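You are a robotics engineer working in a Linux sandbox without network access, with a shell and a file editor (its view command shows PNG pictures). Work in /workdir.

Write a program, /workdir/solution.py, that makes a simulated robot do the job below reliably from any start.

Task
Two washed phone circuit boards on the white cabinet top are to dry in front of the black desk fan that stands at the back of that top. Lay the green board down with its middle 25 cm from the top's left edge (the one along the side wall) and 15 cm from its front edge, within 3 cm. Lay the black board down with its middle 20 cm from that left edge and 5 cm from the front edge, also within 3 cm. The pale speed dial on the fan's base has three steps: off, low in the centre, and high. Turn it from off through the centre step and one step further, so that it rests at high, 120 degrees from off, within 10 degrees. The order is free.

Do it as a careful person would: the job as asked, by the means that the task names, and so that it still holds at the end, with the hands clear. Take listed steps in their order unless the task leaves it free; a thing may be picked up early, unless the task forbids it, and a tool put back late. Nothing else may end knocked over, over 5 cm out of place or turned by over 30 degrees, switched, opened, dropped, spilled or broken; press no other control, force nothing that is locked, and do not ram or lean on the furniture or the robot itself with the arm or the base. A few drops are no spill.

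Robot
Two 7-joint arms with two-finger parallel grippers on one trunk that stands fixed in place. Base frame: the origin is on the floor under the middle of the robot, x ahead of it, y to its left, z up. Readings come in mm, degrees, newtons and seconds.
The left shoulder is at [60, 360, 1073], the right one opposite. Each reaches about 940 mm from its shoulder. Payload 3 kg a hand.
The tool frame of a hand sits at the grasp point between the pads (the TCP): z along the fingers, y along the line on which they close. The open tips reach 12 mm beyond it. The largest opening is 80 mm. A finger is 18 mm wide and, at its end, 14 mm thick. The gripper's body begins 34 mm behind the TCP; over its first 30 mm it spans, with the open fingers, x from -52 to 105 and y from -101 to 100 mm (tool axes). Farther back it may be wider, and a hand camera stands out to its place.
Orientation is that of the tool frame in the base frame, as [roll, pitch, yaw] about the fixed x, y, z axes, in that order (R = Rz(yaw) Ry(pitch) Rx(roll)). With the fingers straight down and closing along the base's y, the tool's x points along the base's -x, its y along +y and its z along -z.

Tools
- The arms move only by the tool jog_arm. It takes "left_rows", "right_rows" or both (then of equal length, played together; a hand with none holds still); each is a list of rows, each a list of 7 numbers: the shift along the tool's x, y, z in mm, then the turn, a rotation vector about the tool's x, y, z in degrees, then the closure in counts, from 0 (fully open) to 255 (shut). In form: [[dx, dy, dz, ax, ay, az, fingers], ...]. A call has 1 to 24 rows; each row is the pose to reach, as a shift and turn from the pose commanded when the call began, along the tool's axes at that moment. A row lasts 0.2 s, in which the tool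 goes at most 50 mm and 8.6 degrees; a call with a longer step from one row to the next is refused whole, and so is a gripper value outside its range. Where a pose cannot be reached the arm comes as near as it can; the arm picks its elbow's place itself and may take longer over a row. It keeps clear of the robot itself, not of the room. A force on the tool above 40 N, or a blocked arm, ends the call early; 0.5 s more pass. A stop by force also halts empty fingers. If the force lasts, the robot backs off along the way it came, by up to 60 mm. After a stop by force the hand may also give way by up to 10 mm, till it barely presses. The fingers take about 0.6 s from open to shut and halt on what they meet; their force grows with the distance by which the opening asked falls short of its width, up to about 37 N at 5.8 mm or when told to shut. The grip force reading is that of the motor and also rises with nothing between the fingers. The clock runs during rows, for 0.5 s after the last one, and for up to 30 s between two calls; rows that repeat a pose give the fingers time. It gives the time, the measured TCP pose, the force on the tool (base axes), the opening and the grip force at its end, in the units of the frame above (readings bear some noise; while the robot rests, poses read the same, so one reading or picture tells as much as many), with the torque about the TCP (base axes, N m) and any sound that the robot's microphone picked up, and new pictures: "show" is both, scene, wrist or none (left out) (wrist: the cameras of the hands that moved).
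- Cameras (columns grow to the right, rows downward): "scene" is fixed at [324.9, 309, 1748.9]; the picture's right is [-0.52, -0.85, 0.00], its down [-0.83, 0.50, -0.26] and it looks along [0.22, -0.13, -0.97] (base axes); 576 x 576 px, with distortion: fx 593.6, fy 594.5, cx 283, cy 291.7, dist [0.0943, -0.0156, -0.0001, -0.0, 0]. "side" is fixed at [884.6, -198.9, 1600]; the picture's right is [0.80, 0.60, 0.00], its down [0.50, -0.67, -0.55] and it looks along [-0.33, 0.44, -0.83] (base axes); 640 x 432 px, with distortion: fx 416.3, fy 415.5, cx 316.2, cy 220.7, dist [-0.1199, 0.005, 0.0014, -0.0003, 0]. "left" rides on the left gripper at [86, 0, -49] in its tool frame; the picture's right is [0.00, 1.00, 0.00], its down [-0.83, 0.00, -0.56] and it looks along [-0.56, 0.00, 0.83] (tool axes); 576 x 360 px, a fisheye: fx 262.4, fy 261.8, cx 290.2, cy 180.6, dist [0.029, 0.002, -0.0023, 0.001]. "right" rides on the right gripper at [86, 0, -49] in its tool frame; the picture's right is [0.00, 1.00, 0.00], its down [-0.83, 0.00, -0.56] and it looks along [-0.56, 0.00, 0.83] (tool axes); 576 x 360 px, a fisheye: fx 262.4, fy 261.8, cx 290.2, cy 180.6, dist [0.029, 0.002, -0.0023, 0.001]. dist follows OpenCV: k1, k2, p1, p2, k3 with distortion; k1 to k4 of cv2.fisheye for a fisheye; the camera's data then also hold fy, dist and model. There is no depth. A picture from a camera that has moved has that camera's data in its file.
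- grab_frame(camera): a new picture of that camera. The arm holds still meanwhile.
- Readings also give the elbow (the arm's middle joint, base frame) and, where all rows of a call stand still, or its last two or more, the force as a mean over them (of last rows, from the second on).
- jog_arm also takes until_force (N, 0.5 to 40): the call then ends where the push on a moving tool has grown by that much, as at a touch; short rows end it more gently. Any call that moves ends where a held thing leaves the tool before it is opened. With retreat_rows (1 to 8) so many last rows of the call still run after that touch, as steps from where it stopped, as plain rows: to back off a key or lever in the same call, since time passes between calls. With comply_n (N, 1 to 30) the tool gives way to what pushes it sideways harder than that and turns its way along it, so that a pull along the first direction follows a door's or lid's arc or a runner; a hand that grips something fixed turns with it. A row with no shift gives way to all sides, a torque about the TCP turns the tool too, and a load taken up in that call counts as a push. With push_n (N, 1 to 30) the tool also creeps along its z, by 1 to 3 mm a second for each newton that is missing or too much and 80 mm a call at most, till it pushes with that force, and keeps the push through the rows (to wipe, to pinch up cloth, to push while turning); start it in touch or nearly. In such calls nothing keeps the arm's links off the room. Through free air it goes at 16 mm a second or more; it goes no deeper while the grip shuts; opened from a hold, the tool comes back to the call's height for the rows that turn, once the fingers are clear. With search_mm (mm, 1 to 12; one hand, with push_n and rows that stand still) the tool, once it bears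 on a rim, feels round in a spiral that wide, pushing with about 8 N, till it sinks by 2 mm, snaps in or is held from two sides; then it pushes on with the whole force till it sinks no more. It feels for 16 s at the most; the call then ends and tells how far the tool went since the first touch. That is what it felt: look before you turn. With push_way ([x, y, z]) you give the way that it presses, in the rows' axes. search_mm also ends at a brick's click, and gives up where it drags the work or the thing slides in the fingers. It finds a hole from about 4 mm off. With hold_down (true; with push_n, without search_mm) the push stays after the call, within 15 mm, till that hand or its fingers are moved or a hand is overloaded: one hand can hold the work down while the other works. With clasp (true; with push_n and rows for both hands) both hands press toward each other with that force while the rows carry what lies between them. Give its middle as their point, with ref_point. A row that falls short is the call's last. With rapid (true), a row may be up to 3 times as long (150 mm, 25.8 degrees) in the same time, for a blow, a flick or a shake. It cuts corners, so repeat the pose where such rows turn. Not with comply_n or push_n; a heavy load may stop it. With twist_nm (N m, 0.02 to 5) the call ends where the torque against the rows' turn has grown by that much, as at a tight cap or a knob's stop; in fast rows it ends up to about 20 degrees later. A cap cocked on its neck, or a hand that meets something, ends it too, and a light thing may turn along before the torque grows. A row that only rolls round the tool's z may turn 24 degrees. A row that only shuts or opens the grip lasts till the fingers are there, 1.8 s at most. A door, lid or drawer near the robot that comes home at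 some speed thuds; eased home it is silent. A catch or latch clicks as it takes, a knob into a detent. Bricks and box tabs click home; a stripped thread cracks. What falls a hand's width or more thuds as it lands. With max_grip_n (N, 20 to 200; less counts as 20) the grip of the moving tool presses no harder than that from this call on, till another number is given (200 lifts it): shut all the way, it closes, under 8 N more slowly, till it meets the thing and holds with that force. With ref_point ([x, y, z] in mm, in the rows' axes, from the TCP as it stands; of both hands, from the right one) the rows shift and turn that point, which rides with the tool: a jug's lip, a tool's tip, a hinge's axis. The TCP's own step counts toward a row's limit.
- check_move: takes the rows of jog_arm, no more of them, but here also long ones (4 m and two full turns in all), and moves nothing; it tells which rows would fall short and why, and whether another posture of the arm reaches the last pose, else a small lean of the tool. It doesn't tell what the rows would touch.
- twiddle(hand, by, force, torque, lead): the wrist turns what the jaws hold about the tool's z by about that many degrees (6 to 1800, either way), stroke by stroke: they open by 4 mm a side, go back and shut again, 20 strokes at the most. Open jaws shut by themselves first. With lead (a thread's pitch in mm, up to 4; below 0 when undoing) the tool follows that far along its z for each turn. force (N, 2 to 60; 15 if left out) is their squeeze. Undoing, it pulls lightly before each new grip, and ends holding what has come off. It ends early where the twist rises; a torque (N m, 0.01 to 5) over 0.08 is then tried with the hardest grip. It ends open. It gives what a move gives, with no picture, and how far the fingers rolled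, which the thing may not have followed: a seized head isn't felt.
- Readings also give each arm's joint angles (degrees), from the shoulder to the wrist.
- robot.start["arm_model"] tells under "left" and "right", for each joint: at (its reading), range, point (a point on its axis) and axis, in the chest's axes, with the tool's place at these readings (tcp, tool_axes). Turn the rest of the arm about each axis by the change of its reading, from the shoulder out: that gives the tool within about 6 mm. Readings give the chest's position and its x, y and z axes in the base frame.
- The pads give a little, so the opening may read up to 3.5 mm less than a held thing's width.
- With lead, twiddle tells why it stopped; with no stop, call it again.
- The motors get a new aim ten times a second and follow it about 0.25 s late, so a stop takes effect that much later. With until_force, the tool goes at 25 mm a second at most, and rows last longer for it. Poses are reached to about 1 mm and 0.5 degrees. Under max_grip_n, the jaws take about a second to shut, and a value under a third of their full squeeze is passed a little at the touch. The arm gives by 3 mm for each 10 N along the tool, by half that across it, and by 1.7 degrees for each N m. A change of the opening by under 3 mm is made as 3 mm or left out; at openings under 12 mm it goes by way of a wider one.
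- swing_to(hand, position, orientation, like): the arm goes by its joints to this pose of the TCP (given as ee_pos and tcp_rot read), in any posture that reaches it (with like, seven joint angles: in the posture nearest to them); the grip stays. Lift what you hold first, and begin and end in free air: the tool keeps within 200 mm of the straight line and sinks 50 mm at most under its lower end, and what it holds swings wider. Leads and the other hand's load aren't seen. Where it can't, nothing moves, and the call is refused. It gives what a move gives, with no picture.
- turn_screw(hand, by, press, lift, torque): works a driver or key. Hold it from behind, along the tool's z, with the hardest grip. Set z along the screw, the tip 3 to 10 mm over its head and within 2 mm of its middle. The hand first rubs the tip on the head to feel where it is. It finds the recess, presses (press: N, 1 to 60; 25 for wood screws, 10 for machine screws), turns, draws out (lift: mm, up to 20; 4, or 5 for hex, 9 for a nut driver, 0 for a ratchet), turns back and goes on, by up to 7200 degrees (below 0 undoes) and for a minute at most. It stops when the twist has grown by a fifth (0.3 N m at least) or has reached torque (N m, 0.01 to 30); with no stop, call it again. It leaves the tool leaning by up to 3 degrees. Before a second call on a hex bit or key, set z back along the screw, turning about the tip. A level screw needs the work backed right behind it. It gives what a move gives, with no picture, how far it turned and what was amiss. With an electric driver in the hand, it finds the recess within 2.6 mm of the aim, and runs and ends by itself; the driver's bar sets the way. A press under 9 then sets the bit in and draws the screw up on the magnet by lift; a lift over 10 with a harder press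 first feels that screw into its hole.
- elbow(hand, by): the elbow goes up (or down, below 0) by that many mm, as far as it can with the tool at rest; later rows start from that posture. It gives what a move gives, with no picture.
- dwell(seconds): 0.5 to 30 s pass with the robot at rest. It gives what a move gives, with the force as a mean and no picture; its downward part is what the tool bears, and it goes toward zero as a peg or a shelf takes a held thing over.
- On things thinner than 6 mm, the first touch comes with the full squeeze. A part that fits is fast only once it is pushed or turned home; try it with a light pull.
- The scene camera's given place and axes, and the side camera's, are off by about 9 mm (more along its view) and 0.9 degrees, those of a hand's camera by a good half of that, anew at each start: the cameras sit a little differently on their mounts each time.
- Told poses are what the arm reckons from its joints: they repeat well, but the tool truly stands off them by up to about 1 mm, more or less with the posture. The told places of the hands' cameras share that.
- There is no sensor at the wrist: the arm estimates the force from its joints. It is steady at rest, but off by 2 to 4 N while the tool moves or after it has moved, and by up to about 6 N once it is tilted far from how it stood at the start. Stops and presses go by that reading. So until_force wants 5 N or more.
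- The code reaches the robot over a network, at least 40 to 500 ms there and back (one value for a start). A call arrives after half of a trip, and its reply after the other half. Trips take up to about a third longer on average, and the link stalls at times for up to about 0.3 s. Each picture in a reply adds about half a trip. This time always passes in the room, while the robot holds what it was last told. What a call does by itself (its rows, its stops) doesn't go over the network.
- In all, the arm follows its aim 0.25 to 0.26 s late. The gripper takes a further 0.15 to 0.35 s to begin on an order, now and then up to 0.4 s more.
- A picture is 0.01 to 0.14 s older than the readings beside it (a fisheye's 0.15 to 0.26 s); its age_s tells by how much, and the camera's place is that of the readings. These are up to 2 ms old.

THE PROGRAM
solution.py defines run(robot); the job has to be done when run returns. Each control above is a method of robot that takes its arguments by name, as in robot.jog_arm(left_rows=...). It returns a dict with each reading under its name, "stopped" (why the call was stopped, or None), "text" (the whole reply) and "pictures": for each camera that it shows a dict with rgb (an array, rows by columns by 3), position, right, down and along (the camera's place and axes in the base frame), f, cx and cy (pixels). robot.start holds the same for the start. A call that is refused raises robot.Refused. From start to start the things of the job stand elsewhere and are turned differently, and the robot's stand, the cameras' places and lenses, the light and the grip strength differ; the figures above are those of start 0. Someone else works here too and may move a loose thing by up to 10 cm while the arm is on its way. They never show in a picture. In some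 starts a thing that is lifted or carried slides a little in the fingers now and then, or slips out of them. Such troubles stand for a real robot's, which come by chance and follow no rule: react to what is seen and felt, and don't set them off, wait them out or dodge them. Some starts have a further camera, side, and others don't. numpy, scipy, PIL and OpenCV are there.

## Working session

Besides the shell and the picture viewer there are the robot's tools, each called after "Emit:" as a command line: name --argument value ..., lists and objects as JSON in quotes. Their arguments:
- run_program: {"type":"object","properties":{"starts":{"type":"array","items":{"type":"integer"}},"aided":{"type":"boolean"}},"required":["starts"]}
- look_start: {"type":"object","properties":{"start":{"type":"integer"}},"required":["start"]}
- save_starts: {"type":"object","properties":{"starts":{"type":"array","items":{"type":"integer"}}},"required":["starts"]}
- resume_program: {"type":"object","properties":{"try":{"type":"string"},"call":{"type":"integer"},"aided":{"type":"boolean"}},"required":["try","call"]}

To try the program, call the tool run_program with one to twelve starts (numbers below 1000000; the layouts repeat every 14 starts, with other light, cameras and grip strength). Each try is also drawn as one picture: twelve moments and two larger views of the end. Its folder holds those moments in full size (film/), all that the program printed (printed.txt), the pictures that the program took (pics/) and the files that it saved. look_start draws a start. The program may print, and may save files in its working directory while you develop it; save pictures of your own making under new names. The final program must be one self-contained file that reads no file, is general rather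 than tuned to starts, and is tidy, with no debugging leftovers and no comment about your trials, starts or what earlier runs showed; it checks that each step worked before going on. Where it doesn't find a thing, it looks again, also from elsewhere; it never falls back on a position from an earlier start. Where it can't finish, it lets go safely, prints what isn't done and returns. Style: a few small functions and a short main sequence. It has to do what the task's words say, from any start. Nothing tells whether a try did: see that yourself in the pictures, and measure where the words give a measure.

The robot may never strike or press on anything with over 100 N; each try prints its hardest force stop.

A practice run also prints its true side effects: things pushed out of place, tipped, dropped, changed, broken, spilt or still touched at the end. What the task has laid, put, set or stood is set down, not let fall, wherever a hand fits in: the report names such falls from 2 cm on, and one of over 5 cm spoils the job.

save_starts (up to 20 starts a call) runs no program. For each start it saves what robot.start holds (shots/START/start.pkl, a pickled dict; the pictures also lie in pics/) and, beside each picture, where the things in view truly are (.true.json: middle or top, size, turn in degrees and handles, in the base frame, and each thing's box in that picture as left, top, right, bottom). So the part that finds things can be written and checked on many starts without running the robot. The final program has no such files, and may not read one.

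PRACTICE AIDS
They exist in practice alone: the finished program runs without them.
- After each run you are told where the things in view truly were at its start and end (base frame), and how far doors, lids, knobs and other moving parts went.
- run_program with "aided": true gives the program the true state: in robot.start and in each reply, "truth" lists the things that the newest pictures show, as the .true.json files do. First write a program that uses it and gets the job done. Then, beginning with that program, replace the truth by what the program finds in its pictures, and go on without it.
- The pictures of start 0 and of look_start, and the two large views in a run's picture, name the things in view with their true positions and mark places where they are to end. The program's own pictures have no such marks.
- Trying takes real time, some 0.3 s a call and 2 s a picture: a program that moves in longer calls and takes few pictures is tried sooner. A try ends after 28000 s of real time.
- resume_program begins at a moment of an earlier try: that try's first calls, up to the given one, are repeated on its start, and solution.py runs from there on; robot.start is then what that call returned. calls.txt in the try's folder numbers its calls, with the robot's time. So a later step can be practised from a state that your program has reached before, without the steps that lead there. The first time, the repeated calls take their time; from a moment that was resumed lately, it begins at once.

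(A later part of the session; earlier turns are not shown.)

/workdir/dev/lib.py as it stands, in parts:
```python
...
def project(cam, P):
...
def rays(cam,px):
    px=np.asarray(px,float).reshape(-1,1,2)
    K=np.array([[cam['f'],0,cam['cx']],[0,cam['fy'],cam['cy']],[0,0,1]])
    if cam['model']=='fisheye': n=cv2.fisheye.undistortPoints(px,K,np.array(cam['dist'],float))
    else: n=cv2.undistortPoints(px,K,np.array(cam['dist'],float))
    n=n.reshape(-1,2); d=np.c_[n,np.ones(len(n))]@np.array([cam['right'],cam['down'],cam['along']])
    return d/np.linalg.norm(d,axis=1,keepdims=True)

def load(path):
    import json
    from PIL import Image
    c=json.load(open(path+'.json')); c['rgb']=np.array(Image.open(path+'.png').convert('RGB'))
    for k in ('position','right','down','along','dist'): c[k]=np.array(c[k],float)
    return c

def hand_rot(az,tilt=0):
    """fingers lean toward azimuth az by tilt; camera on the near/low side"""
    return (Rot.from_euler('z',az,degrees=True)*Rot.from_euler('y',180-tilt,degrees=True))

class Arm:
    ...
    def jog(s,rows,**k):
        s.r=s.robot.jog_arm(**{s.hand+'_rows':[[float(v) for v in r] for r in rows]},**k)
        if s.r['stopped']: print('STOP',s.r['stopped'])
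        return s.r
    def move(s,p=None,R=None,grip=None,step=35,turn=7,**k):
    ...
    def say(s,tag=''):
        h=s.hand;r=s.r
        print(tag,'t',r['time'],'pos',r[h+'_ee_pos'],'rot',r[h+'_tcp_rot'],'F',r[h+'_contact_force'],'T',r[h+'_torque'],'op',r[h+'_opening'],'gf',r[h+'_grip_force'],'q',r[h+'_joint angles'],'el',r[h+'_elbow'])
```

View /workdir/pics/t.png

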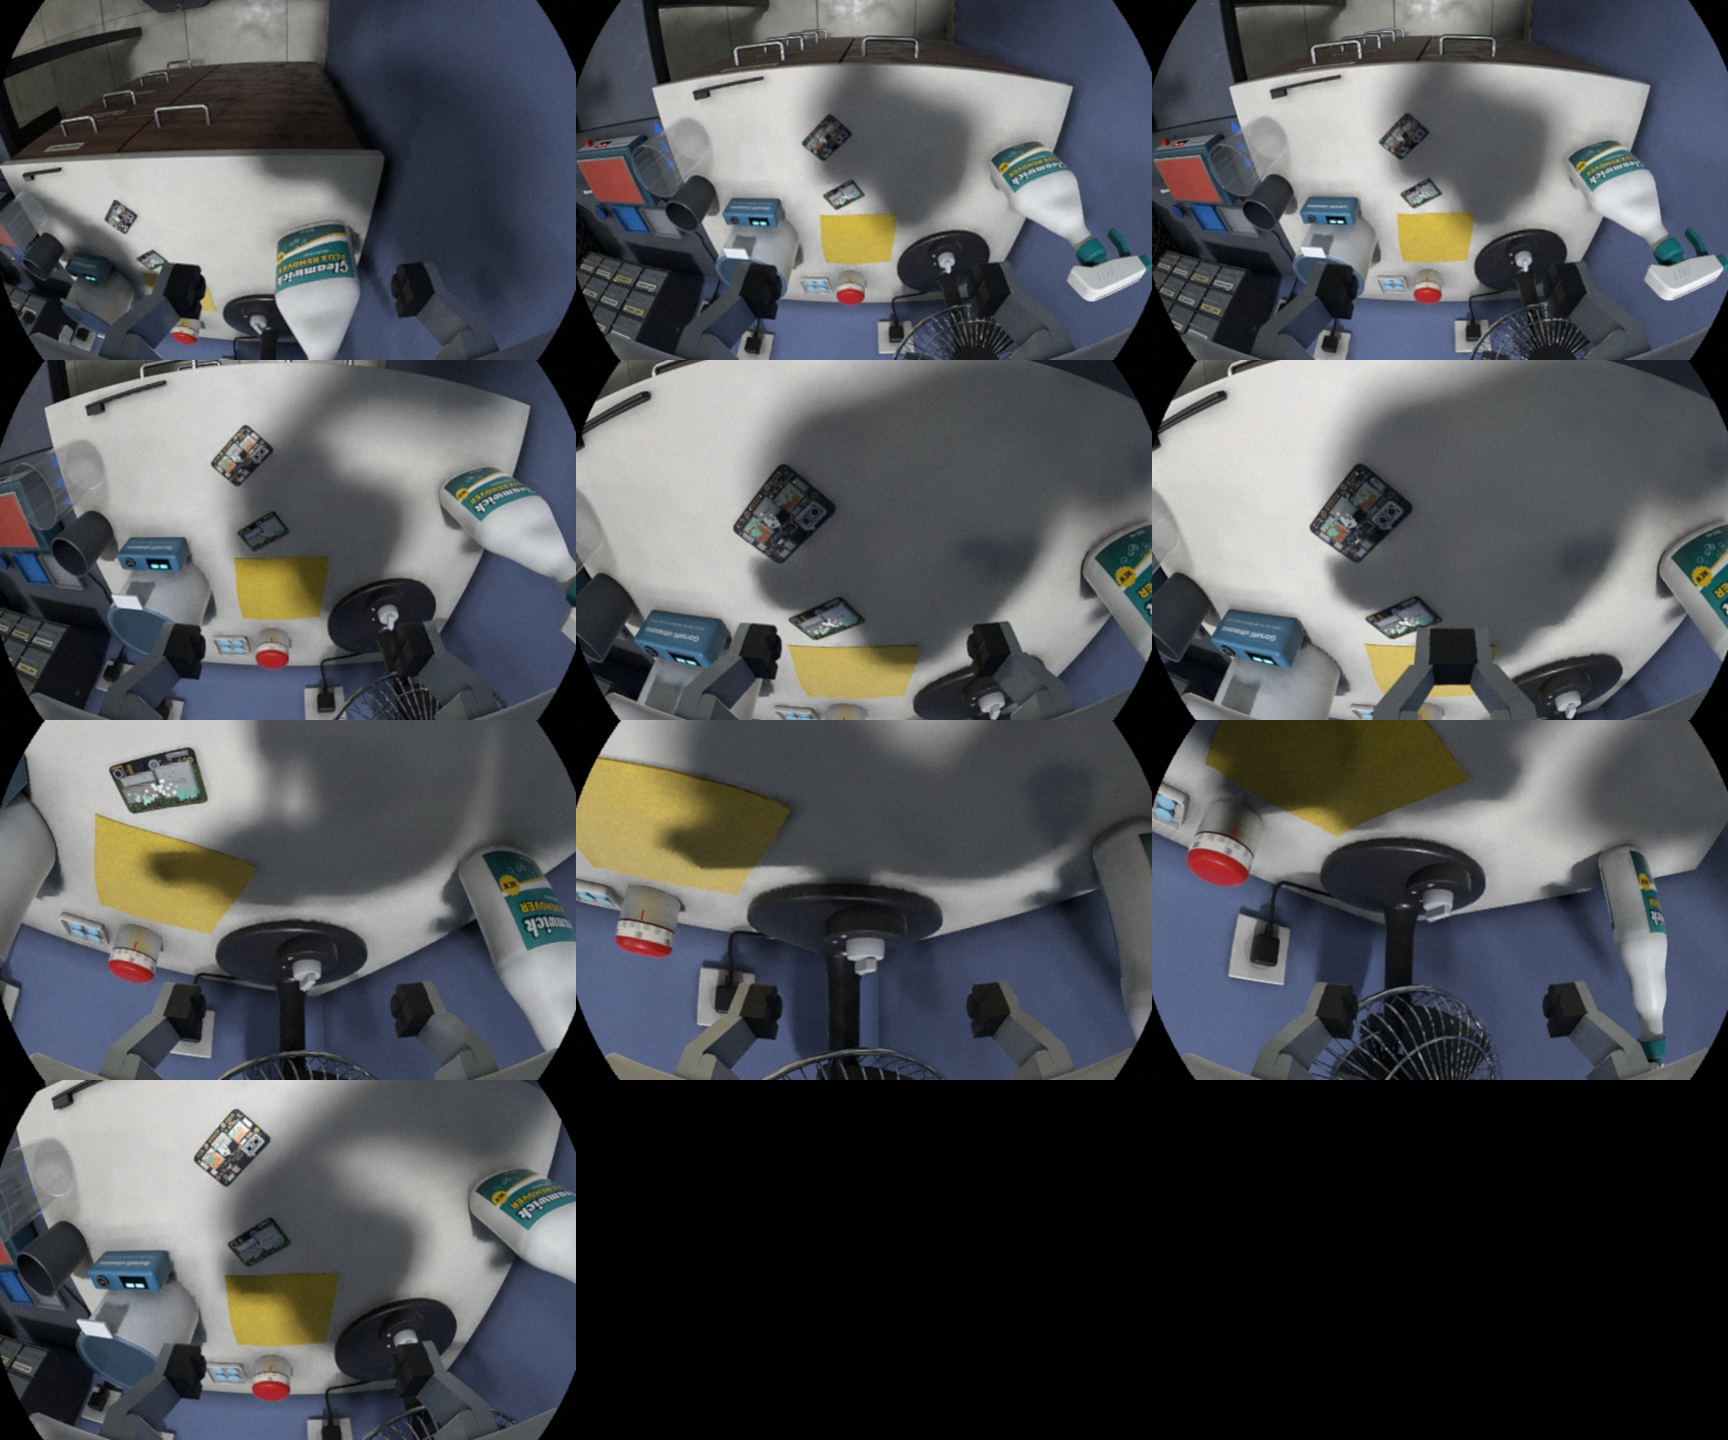

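```bash
cd /workdir; python3 - <<'E'
from PIL import Image
import numpy as np
ims=[np.array(Image.open(f'runs/002_start5/pics/{n}.png').convert('RGB').crop((200,0,530,260)).resize((825,650),Image.BICUBIC)) for n in ('016_side','018_side')]
s=[np.array(Image.open(f'runs/002_start5/pics/{n}.png').convert('RGB').crop((136,0,576,347)).resize((825,650),Image.BICUBIC)) for n in ('015_scene','017_scene')]
Image.fromarray(np.vstack([np.hstack(ims),np.hstack(s)])).save('pics/t.png')
E
```

```text
(no output)
```

View /workdir/pics/t.png

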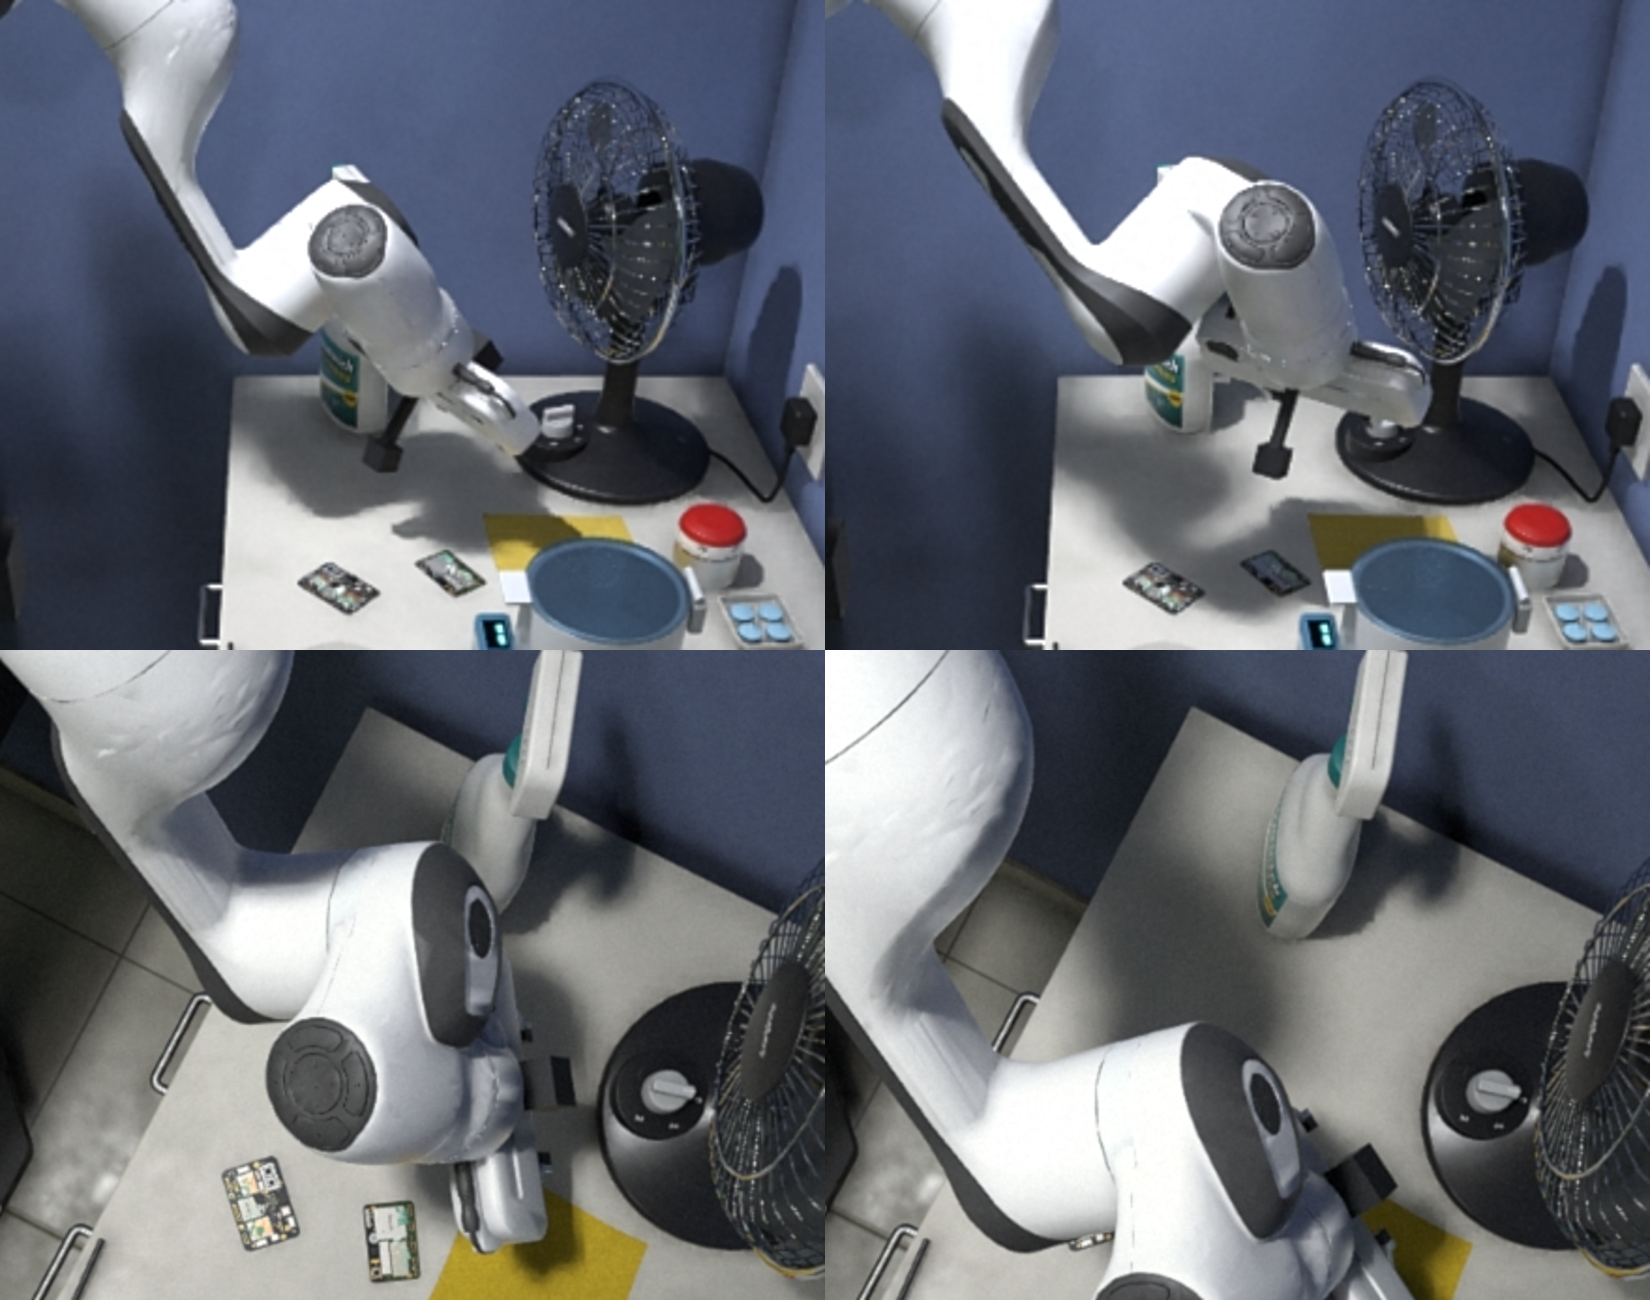

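```bash
cd /workdir; cat > dev/fit_fan.py <<'E'
import sys; sys.path.insert(0,'dev')
from lib import *
from PIL import Image, ImageDraw
from scipy.optimize import least_squares
def tri(cams,pxs):
    A=0;b=0
    for c,p in zip(cams,pxs):
        d=rays(c,p)[0];M=np.eye(3)-np.outer(d,d);A=A+M;b=b+M@c['position']
    return np.linalg.solve(A,b)
sc=load('runs/002_start5/pics/017_scene');sd=load('runs/002_start5/pics/018_side')
fs=lambda x,y:(136+(x-825+.5)*440/825-.5,(y-650+.5)*347/650-.5)
fd=lambda x,y:(200+(x-825+.5)*330/825-.5,(y+.5)*260/650-.5)
fd0=lambda x,y:(200+(x+.5)*330/825-.5,(y+.5)*260/650-.5)
k=tri([sc,sd],[fs(1497,1087),fd0(558,409)]);l=tri([sc,sd],[fs(1603,1015),fd(1393,230)])
print(k,l,l-k)
U=np.array([np.cos(np.radians(15)),np.sin(np.radians(15)),0]);V=np.array([-U[1],U[0],0]);Z=np.array([0,0,1.])
print((l-k)@U,(l-k)@V)
D=np.array([787,353,0.])
def ring(u,r,z=1065):
    t=np.linspace(0,2*np.pi,90)[:,None];return D+u*U+z*Z+r*(np.cos(t)*V+np.sin(t)*Z)
def hring(u,r,z):
    t=np.linspace(0,2*np.pi,60)[:,None];return D+u*U+z*Z+r*(np.cos(t)*V+np.sin(t)*U)
out=[]
for c,box,off in ((load('runs/002_start5/pics/016_side'),(380,20,520,220),fd0(558,409)),(load('runs/002_start5/pics/017_left'),(160,110,370,360),None),(load('runs/002_start5/pics/015_left'),(200,140,370,360),None)):
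    s=900/(box[3]-box[1]);im=Image.fromarray(c['rgb']).crop(box).resize((int((box[2]-box[0])*s),900),Image.BICUBIC);d=ImageDraw.Draw(im)
    o=0 if off is None else np.array(off)-project(c,D+858*Z)
    for P,col in ((ring(28,134),'red'),(ring(-12,36),'lime'),(ring(-5,88),'yellow'),(hring(0,15,836),'red'),(hring(0,15,850),'lime'),(hring(50,90,803),'cyan')):
        p=(project(c,P)+o-box[:2]+.5)*s;d.line([tuple(q) for q in p],fill=col)
    out.append(np.array(im))
Image.fromarray(np.hstack(out)).save('pics/t.png')
E
python3 dev/fit_fan.py
```

```text
[777.74864809 355.38726098 869.1287912 ] [ 770.011652    367.24994794 1060.04244613] [ -7.73699609  11.86268695 190.91365493]
-4.403075028470252 13.460957637190663
```

View /workdir/pics/t.png

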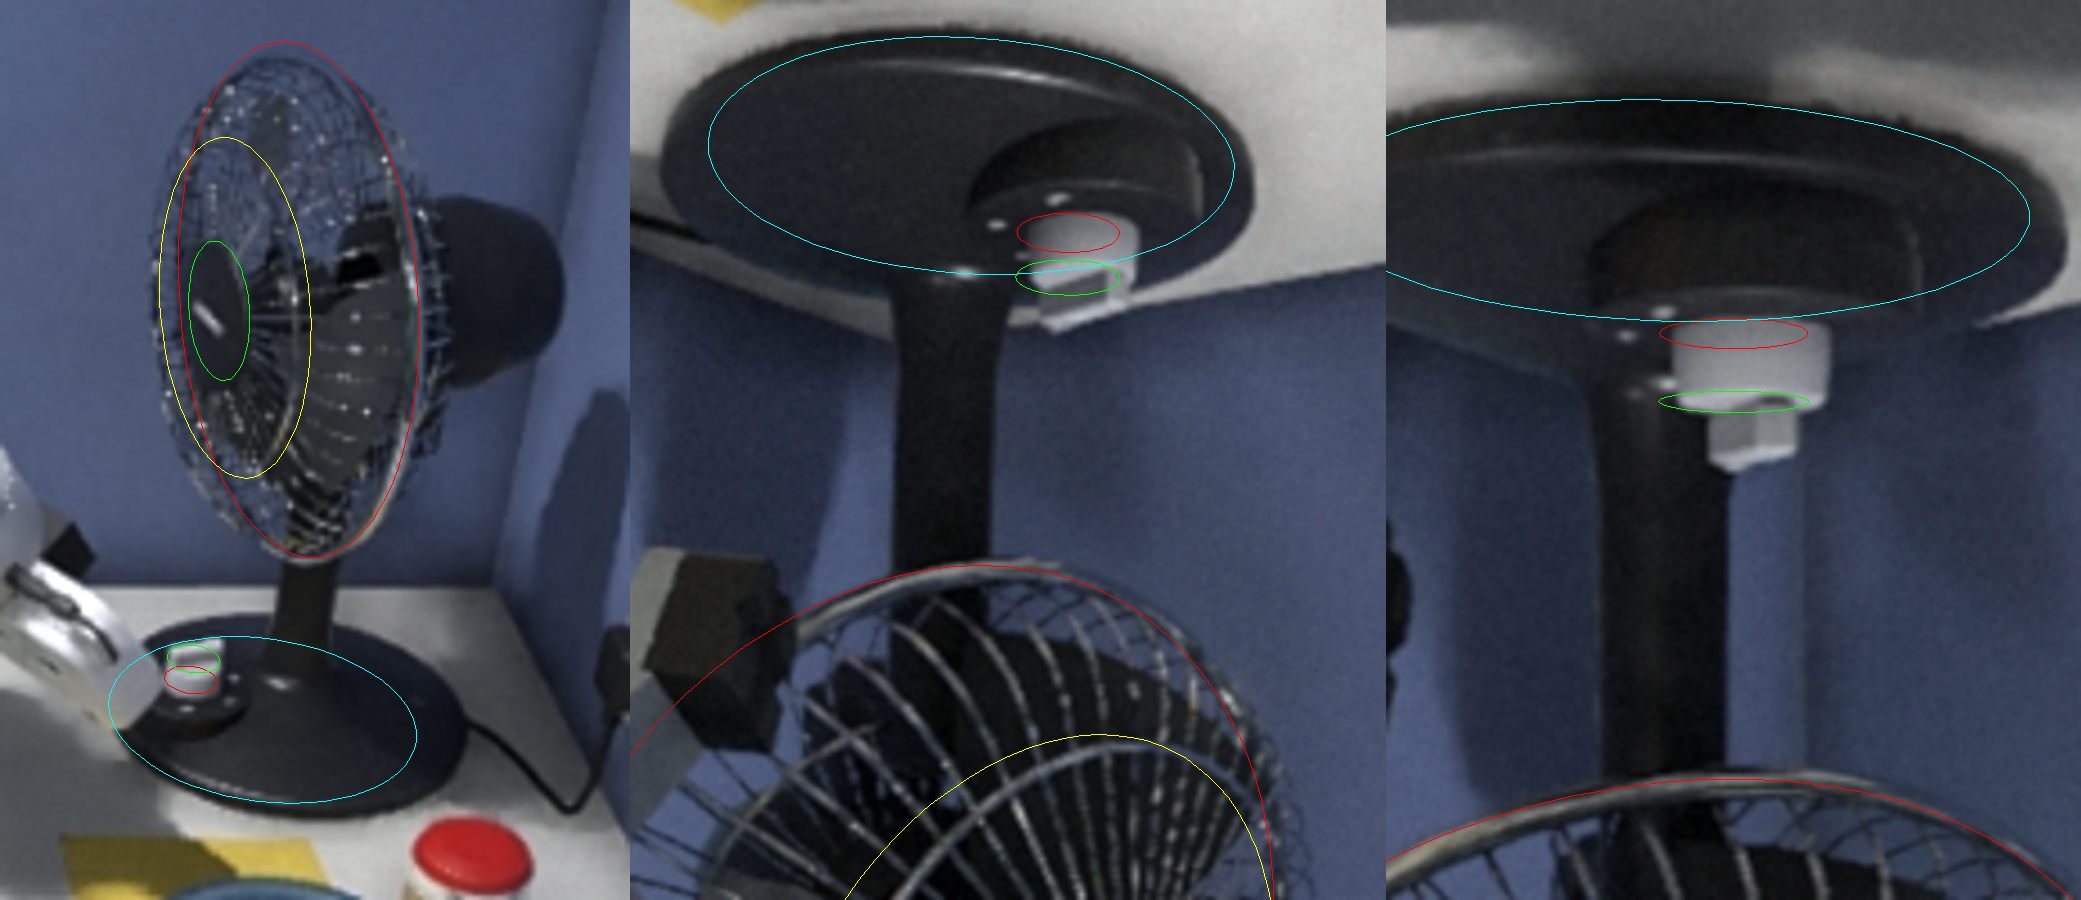

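```bash
cd /workdir; cat > dev/kin.py <<'E'
import sys,pickle; sys.path.insert(0,'dev')
from lib import *
from scipy.optimize import least_squares
M=pickle.load(open('shots/0/start.pkl','rb'))['arm_model']['left']
CH=np.array([0,0,1073.])
def fk(q):
    R=np.eye(3);t=np.zeros(3);pts=[];axs=[]
    for i in range(7):
        p=np.array(M['point'][i]);a=np.array(M['axis'][i]);a=a/np.linalg.norm(a)
        pts.append(R@p+t+CH);axs.append(R@a)
        Ri=Rot.from_rotvec(a*np.radians(q[i]-M['at'][i])).as_matrix()
        t=t+R@(p-Ri@p);R=R@Ri
    return R@np.array(M['tcp'])+t+CH,R@np.array(M['tool_axes']).T,np.array(pts),np.array(axs)
RG=np.array(M['range'])
def ik(p,R,q0,ey=None):
    def f(q):
        P,A,pts,_=fk(q)
        r=[P-p,300*Rot.from_matrix(R.as_matrix().T@A).as_rotvec(),0.003*(q-q0)]
        if ey is not None: r.append([0.01*(pts[3][1]-ey)])
        return np.concatenate(r)
    s=least_squares(f,np.clip(q0,RG[:,0]+1,RG[:,1]-1),bounds=(RG[:,0],RG[:,1]))
    return s.x,np.linalg.norm(s.fun[:6])
def box(x,y,z,n=7):
    return np.stack(np.meshgrid(np.linspace(*x,n),np.linspace(*y,3*n),np.linspace(*z,n)),-1).reshape(-1,3)
HAND={'body':box((-32,32),(-102,102),(-100,-34)),'block':box((-54,-30),(-18,18),(-90,-36)),'cam':np.array([[105,y,-54] for y in(-14,14)]+[[83,y,-34] for y in (-14,14)]+[[90,0,-74]])}
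U=np.array([np.cos(np.radians(15)),np.sin(np.radians(15)),0]);V=np.array([-U[1],U[0],0])
def guard(P,dx):
    d=P-[787+dx,353,1065];u=d@U;r=np.hypot(d@V,d[:,2])
    a=np.maximum(np.maximum(-14-u,u-75),0);b=np.maximum(r-134,0)
    return np.where((a==0)&(b==0),-np.minimum(u+14,134-r),np.hypot(a,b))
def bottle(P,dx):
    a=np.array([np.cos(np.radians(-70)),np.sin(np.radians(-70)),0]);d=P-[580+dx,450,935]
    s=np.abs(d@a);t=np.abs(d@[-a[1],a[0],0]);z=np.abs(d[:,2])
    return np.sqrt(np.maximum(np.hypot(np.maximum(s-27,0),t)-29,0)**2+np.maximum(z-135,0)**2)
def spheres(q):
    P,A,pts,ax=fk(q);W=pts[4];S=[]
    for z in np.linspace(-110,-250,6): S.append([*(P+A[:,2]*z),48])
    sg=-1
    for k in np.linspace(-15,85,5): S.append([*(W+sg*ax[5]*k),52])
    for k in np.linspace(0,1,5): S.append([*((W+sg*ax[5]*90)*(1-k)+(W+ax[4]*230+sg*ax[5]*30)*k),45])
    for k in np.linspace(200,380,4): S.append([*(W+ax[4]*k),62])
    return np.array(S)
if __name__=='__main__':
    q=[11.6, 23.9, -5.0, 119.4, -66.6, 23.1, 102.3];print(fk(q)[0],fk(q)[2][4],fk(q)[3][5])
    for dx in (0,100):
      for tilt in (35,42):
        q0=np.array(q)
        for az in (-15,0,15,30,45,60,75,90,105):
            R=hand_rot(az,tilt);p=np.array([787+dx,353,854])
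            q0,e=ik(p,R,q0,ey=320);S=spheres(q0)
            H={k:R.apply(v)+p for k,v in HAND.items()}
            print(dx,tilt,az,'err %.1f'%e,q0.round(),'guard',{k:round(guard(v,dx).min()) for k,v in H.items() if k!='cam'},'arm',round((guard(S[:,:3],dx)-S[:,3]).min()),'bottle',round(min(bottle(v,dx).min() for v in H.values())),round((bottle(S[:,:3],dx)-S[:,3]).min()),'camz',round(H['cam'][:,2].min()),'armz',round((S[:,2]-S[:,3]).min()))
E
python3 dev/kin.py
```

```text
[689.73311531 289.14535846 890.58232856] [ 555.35040537  299.03694303 1070.61589542] [0.77565929 0.28479999 0.56324207]
0 35 -15 err 0.0 [  8.  41.  -3. 101.  65.   8. -72.] guard {'body': -8, 'block': -19} arm -7 bottle 64 -8 camz 834 armz 896
0 35 0 err 0.0 [ 11.  42.  -6. 105.  44.  -1. -36.] guard {'body': -2, 'block': -17} arm -1 bottle 70 13 camz 834 armz 896
0 35 15 err 0.0 [ 16.  42. -18. 107. -14.  -1.  35.] guard {'body': 4, 'block': -13} arm 1 bottle 62 -24 camz 834 armz 896
0 35 30 err 0.0 [ 14.  41. -17. 102. -44.  11.  76.] guard {'body': -2, 'block': -17} arm -1 bottle 50 -8 camz 834 armz 896
0 35 45 err 0.0 [ 12.  41. -12.  98. -48.  25.  91.] guard {'body': -8, 'block': -19} arm -7 bottle 60 23 camz 834 armz 896
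0 35 60 err 0.0 [ 11.  43.  -7.  93. -46.  39. 102.] guard {'body': -14, 'block': -22} arm -17 bottle 76 55 camz 834 armz 896
0 35 75 err 0.0 [  9.  46.  -3.  85. -43.  52. 110.] guard {'body': -16, 'block': -26} arm -30 bottle 79 85 camz 834 armz 896
0 35 90 err 0.0 [  8.  51.   1.  75. -39.  65. 119.] guard {'body': -18, 'block': -27} arm -45 bottle 87 83 camz 834 armz 896
0 35 105 err 0.0 [ 20.  59. -20.  63. -16.  74. 119.] guard {'body': -19, 'block': -27} arm -61 bottle 105 103 camz 834 armz 896
0 42 -15 err 0.0 [-22.  45.  22. 110. -11. -11. -15.] guard {'body': -1, 'block': -12} arm 2 bottle 66 -52 camz 824 armz 888
0 42 0 err 0.0 [  4.  42.  -7. 110. -18. -15.  19.] guard {'body': 6, 'block': -11} arm 9 bottle 73 -52 camz 824 armz 881
0 42 15 err 0.0 [ 17.  45. -26.  99. -76.  -5.  97.] guard {'body': 9, 'block': -6} arm 12 bottle 55 -52 camz 824 armz 888
0 42 30 err 0.0 [ 14.  41. -18. 100. -71.  11. 101.] guard {'body': 6, 'block': -11} arm 9 bottle 45 -12 camz 824 armz 888
0 42 45 err 0.0 [ 12.  41. -11.  98. -65.  27. 106.] guard {'body': -1, 'block': -12} arm 2 bottle 60 29 camz 824 armz 888
0 42 60 err 0.0 [ 10.  43.  -5.  93. -59.  42. 112.] guard {'body': -5, 'block': -17} arm -10 bottle 76 66 camz 824 armz 888
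0 42 75 err 0.0 [  8.  47.   1.  84. -53.  57. 117.] guard {'body': -9, 'block': -20} arm -23 bottle 80 89 camz 824 armz 888
0 42 90 err 0.0 [ 16.  53.  -9.  73. -37.  67. 119.] guard {'body': -11, 'block': -23} arm -36 bottle 90 101 camz 824 armz 888
0 42 105 err 0.0 [ 23.  64. -25.  58. -16.  79. 119.] guard {'body': -11, 'block': -24} arm -41 bottle 110 115 camz 824 armz 888
100 35 -15 err 0.0 [  8.  56.  -8.  76.  43.  18. -48.] guard {'body': -8, 'block': -19} arm -7 bottle 64 -8 camz 834 armz 896
100 35 0 err 0.0 [ 11.  56. -12.  79.  27.  12. -17.] guard {'body': -2, 'block': -17} arm -1 bottle 70 3 camz 834 armz 896
100 35 15 err 0.0 [ 12.  56. -15.  79.  -2.  13.  24.] guard {'body': 4, 'block': -13} arm 1 bottle 62 -9 camz 834 armz 896
100 35 30 err 0.0 [ 12.  57. -14.  75. -22.  22.  55.] guard {'body': -2, 'block': -17} arm -1 bottle 50 0 camz 834 armz 896
100 35 45 err 0.0 [ 10.  59. -11.  68. -31.  35.  74.] guard {'body': -8, 'block': -19} arm -7 bottle 60 27 camz 834 armz 896
100 35 60 err 0.0 [  9.  63.  -6.  57. -35.  51.  87.] guard {'body': -14, 'block': -22} arm -17 bottle 76 58 camz 834 armz 896
100 35 75 err 0.2 [ 16.  82. -32.  27.  -3.  71.  87.] guard {'body': -16, 'block': -26} arm -30 bottle 79 95 camz 834 armz 896
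100 35 90 err 25.1 [ 17.  81. -35.  27.  -0.  77.  99.] guard {'body': -18, 'block': -27} arm -22 bottle 87 99 camz 834 armz 898
100 35 105 err 50.1 [ 16.  80. -33.  27.  -0.  83. 111.] guard {'body': -19, 'block': -27} arm -15 bottle 105 98 camz 834 armz 900
100 42 -15 err 0.0 [  7.  56.  -5.  76.  61.  12. -66.] guard {'body': -1, 'block': -12} arm 2 bottle 66 -31 camz 824 armz 888
100 42 0 err 0.0 [ 10.  57.  -8.  80.  38.   2. -29.] guard {'body': 6, 'block': -11} arm 9 bottle 73 1 camz 824 armz 888
100 42 15 err 0.0 [ 14.  57. -18.  82. -11.   3.  35.] guard {'body': 9, 'block': -6} arm 12 bottle 55 -22 camz 824 armz 875
100 42 30 err 0.0 [ 12.  57. -17.  77. -39.  17.  72.] guard {'body': 6, 'block': -11} arm 9 bottle 45 -7 camz 824 armz 883
100 42 45 err 0.0 [ 10.  58. -10.  70. -46.  33.  87.] guard {'body': -1, 'block': -12} arm 2 bottle 60 29 camz 824 armz 888
100 42 60 err 0.0 [  8.  63.  -3.  59. -48.  51.  96.] guard {'body': -5, 'block': -17} arm -10 bottle 76 66 camz 824 armz 888
100 42 75 err 0.0 [ 11.  81. -10.  26. -34.  73.  95.] guard {'body': -9, 'block': -20} arm -23 bottle 80 99 camz 824 armz 888
100 42 90 err 28.7 [ 20.  83. -41.  27.  -0.  78. 100.] guard {'body': -11, 'block': -23} arm -16 bottle 90 114 camz 824 armz 890
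100 42 105 err 57.8 [ 19.  82. -39.  27.  -0.  85. 111.] guard {'body': -11, 'block': -24} arm -8 bottle 110 113 camz 824 armz 893
```

```bash
cd /workdir; cat > dev/e2.py <<'E'
def dial(r):
    for t in r['truth']:
        if t['name']=='desk fan speed dial': return t['now'],t['centre']
def run(robot):
    T={t['name']:t for t in robot.start['truth']}
    L=Arm(robot,'left');R=Arm(robot,'right')
    R.move([380,-100,1130]); R.move([330,-330,1130])
    L.move([370,350,1120]); L.move([480,200,1100])
    K=np.array(T['desk fan speed dial']['centre'],float);K[2]=855
    def at(az,back=0,up=0): return K-back*np.array([np.cos(np.radians(az)),np.sin(np.radians(az)),0])+[0,0,up]
    tilt=45
    L.move(at(60,130,80),hand_rot(60,tilt),grip=60,show='both'); L.say('pre')
    L.move(at(60,60),show='wrist'); L.say('pre2')
    L.move(at(60,3),until_force=8,show='both'); L.say('in'); robot.grab_frame(camera='side')
    for k in range(3):
        L.move(at(70,3),hand_rot(70,tilt),turn=4,until_force=8,show='both'); L.say('az70'); robot.grab_frame(camera='side')
        L.grip=255;L.jog([[0,0,0,0,0,0,255]]*4,max_grip_n=40,show='wrist'); L.say('shut'); print(dial(L.r))
        for az in (60,50,40,32):
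            L.move(at(az,3),hand_rot(az,tilt),turn=4,show='wrist'); L.say('az%d'%az); print(dial(L.r))
        robot.grab_frame(camera='side');robot.grab_frame(camera='scene')
        L.grip=60;L.jog([[0,0,0,0,0,0,60]]*4,show='wrist'); L.say('open'); print(dial(L.r))
        if dial(L.r)[0]>110: break
    L.move(at(50,3),hand_rot(50,tilt),turn=4)
    L.move(at(50,70)); L.move(at(50,130,80),show='both')
E
cat dev/lib.py dev/e2.py > solution.py
```

```text
(no output)
```

Emit:
run_program --starts '[5]' --aided true

```text
start 5: the program ran to its end; ended at 61 s after 41 calls; force stops 0; side effects: none; picture: runs/003_start5/film.png
truly, at the start (base frame, mm): water-damaged green board middle [660.0, 161.0, 802.0], turned 123.0 degrees; spares cabinet top top [600.0, 190.0, 800.0], turned -90.0 degrees; water-damaged black board middle [555.0, 139.0, 802.0], turned -45.0 degrees; desk fan speed dial middle [787.0, 353.0, 847.0], turned to 0.0 degrees (shut 0.0, open 120.0); bath lid middle [758.0, 0.0, 915.0], turned to -0.0 degrees (shut 0.0, open 105.0); bath start key middle [679.0, -26.0, 850.0], slid to -0.0 (shut 0.0, open 2.0); spray bottle trigger middle [568.0, 484.0, 1025.0], turned to -0.0 degrees (shut 0.0, open 20.0); ultrasonic bath middle [752.0, 0.0, 855.0], turned -90.0 degrees; clear beaker middle [545.0, -95.0, 853.0], turned -90.0 degrees; grey tool pot middle [650.0, -110.0, 840.0], turned -90.0 degrees; flux remover spray middle [580.0, 450.0, 935.0], turned -70.0 degrees; antistatic brush middle [468.0, -1.0, 804.0], turned -86.0 degrees; yellow microfibre cloth middle [774.0, 182.0, 801.0], its own corners [[701.0, 252.0, 804.0], [705.0, 115.0, 801.0], [842.0, 114.0, 804.0], [839.0, 252.0, 801.0]], 100% lying open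; batteries drawer middle [614.0, 8.0, 677.0], slid to 0.0 (shut 0.0, open 340.0); dial middle [900.0, 165.0, 848.0], turned to 0.0 degrees (shut 0.0, open 355.0); bath cleaning tablet middle [917.0, 67.0, 807.0], turned -90.0 degrees
truly, at the end (base frame, mm): water-damaged green board middle [660.0, 161.0, 802.0], turned 123.0 degrees; spares cabinet top top [600.0, 190.0, 800.0], turned -90.0 degrees; water-damaged black board middle [555.0, 139.0, 802.0], turned -45.0 degrees; desk fan speed dial middle [784.0, 351.0, 847.0], turned to 120.0 degrees (shut 0.0, open 120.0); yellow microfibre cloth middle [774.0, 182.0, 801.0], its own corners [[701.0, 252.0, 804.0], [705.0, 115.0, 801.0], [842.0, 114.0, 804.0], [839.0, 252.0, 801.0]], 100% lying open; desk fan middle [852.0, 369.0, 999.0], turned -75.0 degrees; desk fan vanes middle [812.0, 358.0, 1065.0], turned to 78700.1 degrees (shut 0.0, open 180.0); dial middle [900.0, 165.0, 848.0], turned to 0.0 degrees (shut 0.0, open 355.0); flux remover spray middle [580.0, 450.0, 935.0], turned -70.0 degrees; kitchen timer middle [900.0, 165.0, 817.0], turned -90.0 degrees; bath lid middle [758.0, 0.0, 915.0], turned to -0.0 degrees (shut 0.0, open 105.0); ultrasonic bath middle [752.0, 0.0, 855.0], turned -90.0 degrees; spray bottle trigger middle [568.0, 484.0, 1025.0], turned to -0.0 degrees (shut 0.0, open 20.0); bath start key middle [679.0, -26.0, 850.0], slid to -0.0 (shut 0.0, open 2.0); bath cleaning tablet middle [917.0, 93.0, 807.0], turned -90.0 degrees; desk fan plug middle [1013.0, 270.0, 900.0], turned -90.0 degrees
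truly, parts that move: desk fan speed dial turns from 0 (shut) to 120 (open) degrees: 0 at the start, 0 to 120 on the way, 120 at the end; bath lid turns from 0 (shut) to 105 (open) degrees: -0 at the start, -0 to -0 on the way, -0 at the end; bath start key slides from 0 (shut) to 2 (open) mm: -0 at the start, -0 to -0 on the way, -0 at the end; spray bottle trigger turns from 0 (shut) to 20 (open) degrees: -0 at the start, -0 to -0 on the way, -0 at the end; batteries drawer slides from 0 (shut) to 340 (open) mm: 0 at the start, 0 to 0 on the way, 0 at the end; dial turns from 0 (shut) to 355 (open) degrees: 0 at the start, 0 to 0 on the way, 0 at the end; desk fan vanes turns from 0 (shut) to 180 (open) degrees: 0 at the start, 0 to 78700.1 on the way, 78700.1 at the end; warmer switch slides from 0 (shut) to 16 (open) mm: -0 at the start, -0 to -0 on the way, -0 at the end
.8, [786.0, 354.0, 847.0])
az50 t 37.4 pos [784.3, 350.7, 855.9] rot [-179.9, 45.0, -129.8] F [-8.1, 1.3, 5.3] T [0.07, -0.28, -0.21] op 30.8 gf 44.0 q [15.3, 41.6, -12.7, 97.7, -64.9, 31.7, 112.1] el [325.0, 305.9, 1255.8]
(57.7, [786.0, 354.0, 847.0])
az40 t 38.7 pos [784.0, 351.0, 856.0] rot [-180.0, 44.8, -139.8] F [-10.7, 2.2, 5.8] T [0.08, -0.77, -0.11] op 30.8 gf 44.0 q [14.4, 40.7, -14.5, 99.8, -72.3, 22.4, 110.8] el [323.0, 312.9, 1260.0]
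(67.7, [786.0, 354.0, 847.0])
az32 t 40.0 pos [783.7, 351.4, 856.0] rot [-180.0, 44.8, -148.0] F [-9.1, 2.2, 7.2] T [0.1, 0.07, -0.03] op 30.8 gf 44.6 q [13.9, 40.8, -16.4, 100.2, -79.4, 14.7, 111.1] el [324.2, 318.9, 1260.9]
(76.0, [786.0, 354.0, 847.0])
open t 43.1 pos [783.7, 351.4, 856.0] rot [-179.8, 44.8, -147.9] F [-0.3, -0.2, 0.0] T [0.31, -0.11, -0.07] op 60.8 gf 0.0 q [13.9, 40.7, -16.5, 100.3, -79.5, 14.5, 111.2] el [324.2, 318.9, 1260.9]
(76.0, [786.0, 354.0, 847.0])
az70 t 46.0 pos [789.1, 349.5, 851.1] rot [179.1, 45.4, -110.8] F [-2.5, 0.9, -0.5] T [0.25, -0.37, -0.36] op 60.8 gf 0.0 q [17.2, 47.4, -11.0, 86.9, -50.7, 50.4, 114.8] el [338.9, 290.1, 1227.0]
shut t 48.3 pos [787.1, 351.6, 850.9] rot [178.8, 45.3, -110.8] F [-7.3, 2.7, 1.6] T [0.42, -0.18, -0.22] op 31.2 gf 44.4 q [17.0, 47.2, -10.9, 87.2, -50.5, 50.6, 114.6] el [338.8, 290.9, 1228.0]
(79.6, [787.0, 353.0, 847.0])
az60 t 49.6 pos [786.8, 351.7, 851.1] rot [179.6, 45.3, -120.4] F [1.2, 4.0, -8.0] T [0.58, -0.24, -0.26] op 31.2 gf 43.8 q [16.8, 44.2, -12.4, 93.3, -57.4, 40.4, 113.4] el [330.9, 297.0, 1243.1]
(89.9, [787.0, 353.0, 847.0])
az50 t 51.0 pos [785.8, 349.8, 854.6] rot [-179.8, 44.7, -129.7] F [1.4, 2.6, -11.2] T [0.52, -0.34, -0.28] op 31.2 gf 44.2 q [16.0, 41.9, -13.6, 97.5, -63.8, 31.1, 111.6] el [324.8, 304.2, 1255.0]
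(100.3, [787.0, 351.0, 850.0])
az40 t 52.3 pos [784.5, 349.8, 854.7] rot [-179.6, 45.3, -140.1] F [2.5, 2.0, -11.9] T [0.34, -0.13, -0.3] op 31.2 gf 44.2 q [16.0, 41.0, -16.4, 99.9, -73.1, 21.1, 112.2] el [322.9, 309.1, 1259.0]
(110.8, [786.0, 351.0, 850.0])
az32 t 53.6 pos [784.8, 350.1, 857.3] rot [-179.9, 45.3, -148.0] F [1.7, 0.4, -11.6] T [0.46, -0.48, -0.43] op 31.2 gf 43.9 q [15.4, 40.9, -18.1, 100.2, -79.5, 14.2, 112.0] el [322.8, 313.9, 1261.0]
(118.3, [786.0, 351.0, 853.0])
open t 56.5 pos [784.9, 350.2, 858.0] rot [-179.6, 45.3, -147.7] F [-0.4, 0.1, -0.4] T [0.02, -0.26, -0.23] op 61.2 gf 0.1 q [15.4, 40.9, -18.1, 100.2, -79.4, 14.1, 112.0] el [322.8, 313.9, 1261.0]
(120.0, [784.0, 351.0, 847.0])
```

```bash
cd /workdir; cut -c1-175 runs/003_start5/printed.txt | head -28; ls runs/003_start5/pics/*side.png
```

```text
pre t 11.0 pos [723.1, 240.2, 935.6] rot [-179.8, 45.1, -119.8] F [0.6, 0.9, -1.6] T [0.25, -0.17, -0.04] op 61.2 gf 0.0 q [13.5, 29.6, 6.2, 102.7, -61.1, 56.7, 118.6] el [279
pre2 t 12.8 pos [756.6, 300.7, 854.5] rot [-179.8, 45.0, -119.8] F [-2.2, -0.2, 0.4] T [0.28, -0.44, -0.21] op 61.2 gf 0.1 q [18.9, 40.3, -8.5, 98.2, -59.7, 44.4, 118.8] el [3
in t 15.8 pos [785.4, 351.0, 855.4] rot [-179.8, 45.0, -119.8] F [-0.3, -1.4, 0.0] T [0.25, -0.41, -0.2] op 61.2 gf 0.1 q [14.7, 43.3, -9.7, 93.6, -59.1, 41.4, 114.1] el [330.
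az70 t 17.5 pos [786.0, 349.9, 854.3] rot [-179.7, 44.8, -109.6] F [1.0, -1.7, -0.3] T [0.32, -0.18, -0.03] op 61.2 gf 0.2 q [15.4, 46.2, -8.8, 88.0, -52.2, 50.5, 116.1] el [3
shut t 19.7 pos [786.0, 349.9, 854.4] rot [-179.7, 44.9, -109.7] F [1.1, -1.6, -0.2] T [0.28, -0.19, 0.01] op 30.4 gf 43.5 q [15.4, 46.1, -8.9, 88.0, -52.3, 50.5, 116.1] el [3
(0.1, [787.0, 353.0, 847.0])
az60 t 21.8 pos [785.6, 350.0, 854.5] rot [-179.8, 45.1, -120.0] F [-1.1, -0.2, -2.9] T [0.02, -0.56, -0.32] op 30.4 gf 44.1 q [15.1, 43.4, -10.1, 93.6, -59.0, 41.1, 114.1] el
(10.3, [787.0, 353.0, 847.0])
az50 t 23.1 pos [785.7, 350.4, 855.0] rot [179.9, 44.7, -130.0] F [-0.7, -2.7, -3.7] T [0.21, -0.31, -0.14] op 30.4 gf 43.9 q [14.1, 41.6, -11.3, 97.3, -65.4, 32.1, 111.9] el 
(20.2, [787.0, 353.0, 848.0])
az40 t 24.5 pos [784.7, 351.5, 855.2] rot [180.0, 45.0, -140.0] F [0.2, -1.9, -4.9] T [0.13, -0.25, -0.04] op 30.4 gf 43.8 q [13.6, 40.6, -13.6, 99.7, -73.7, 22.8, 111.5] el [
(29.8, [786.0, 354.0, 848.0])
az32 t 25.9 pos [784.3, 351.7, 854.9] rot [180.0, 45.0, -147.9] F [2.6, 0.5, -5.5] T [0.04, -0.39, -0.17] op 30.4 gf 44.2 q [13.1, 40.7, -15.4, 100.1, -80.7, 15.4, 111.9] el [
(37.6, [786.0, 354.0, 848.0])
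open t 29.5 pos [784.1, 351.8, 854.7] rot [-179.9, 45.2, -147.8] F [0.2, 1.0, -0.9] T [0.23, -0.27, -0.33] op 61.6 gf 0.0 q [13.3, 40.8, -15.6, 100.0, -81.1, 15.3, 112.5] el [
(37.6, [786.0, 354.0, 847.0])
az70 t 32.2 pos [785.8, 349.9, 855.5] rot [179.7, 44.9, -110.3] F [-1.7, 0.8, 1.1] T [0.25, -0.37, -0.26] op 61.6 gf 0.0 q [16.3, 46.0, -9.9, 88.2, -51.5, 50.2, 115.3] el [335
shut t 34.7 pos [785.5, 350.3, 855.8] rot [179.9, 45.0, -110.3] F [-1.7, 0.5, 1.0] T [0.34, -0.61, -0.25] op 30.8 gf 43.8 q [16.3, 45.9, -10.0, 88.5, -51.7, 50.0, 115.5] el [3
(38.0, [786.0, 354.0, 847.0])
az60 t 36.0 pos [784.8, 350.4, 855.8] rot [-179.9, 45.2, -120.0] F [-4.9, 1.2, 3.8] T [0.32, -0.59, -0.34] op 30.8 gf 43.5 q [16.0, 43.3, -11.3, 93.8, -58.2, 40.9, 113.8] el [
(47.8, [786.0, 354.0, 847.0])
az50 t 37.4 pos [784.3, 350.7, 855.9] rot [-179.9, 45.0, -129.8] F [-8.1, 1.3, 5.3] T [0.07, -0.28, -0.21] op 30.8 gf 44.0 q [15.3, 41.6, -12.7, 97.7, -64.9, 31.7, 112.1] el [
(57.7, [786.0, 354.0, 847.0])
az40 t 38.7 pos [784.0, 351.0, 856.0] rot [-180.0, 44.8, -139.8] F [-10.7, 2.2, 5.8] T [0.08, -0.77, -0.11] op 30.8 gf 44.0 q [14.4, 40.7, -14.5, 99.8, -72.3, 22.4, 110.8] el 
(67.7, [786.0, 354.0, 847.0])
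az32 t 40.0 pos [783.7, 351.4, 856.0] rot [-180.0, 44.8, -148.0] F [-9.1, 2.2, 7.2] T [0.1, 0.07, -0.03] op 30.8 gf 44.6 q [13.9, 40.8, -16.4, 100.2, -79.4, 14.7, 111.1] el [3
(76.0, [786.0, 354.0, 847.0])
open t 43.1 pos [783.7, 351.4, 856.0] rot [-179.8, 44.8, -147.9] F [-0.3, -0.2, 0.0] T [0.31, -0.11, -0.07] op 60.8 gf 0.0 q [13.9, 40.7, -16.5, 100.3, -79.5, 14.5, 111.2] el 
runs/003_start5/pics/000_side.png
runs/003_start5/pics/009_side.png
runs/003_start5/pics/011_side.png
runs/003_start5/pics/018_side.png
runs/003_start5/pics/022_side.png
runs/003_start5/pics/029_side.png
runs/003_start5/pics/033_side.png
runs/003_start5/pics/040_side.png
```

```bash
cd /workdir; ls runs/003_start5/pics/*scene.png; python3 - <<'E'
from PIL import Image
import numpy as np
ims=[np.array(Image.open(f'runs/003_start5/pics/{n}.png').convert('RGB').crop((270,20,530,220)).resize((715,550),Image.BICUBIC)) for n in ('011_side','018_side')]
import glob
sc=sorted(glob.glob('runs/003_start5/pics/*scene.png'))
s=[np.array(Image.open(n).convert('RGB').crop((186,0,576,300)).resize((715,550),Image.BICUBIC)) for n in (sc[3],sc[4])]
Image.fromarray(np.vstack([np.hstack(ims),np.hstack(s)])).save('pics/t.png')
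E
```

```text
runs/003_start5/pics/000_scene.png
runs/003_start5/pics/006_scene.png
runs/003_start5/pics/008_scene.png
runs/003_start5/pics/010_scene.png
runs/003_start5/pics/019_scene.png
runs/003_start5/pics/021_scene.png
runs/003_start5/pics/030_scene.png
runs/003_start5/pics/032_scene.png
runs/003_start5/pics/041_scene.png
runs/003_start5/pics/046_scene.png
```

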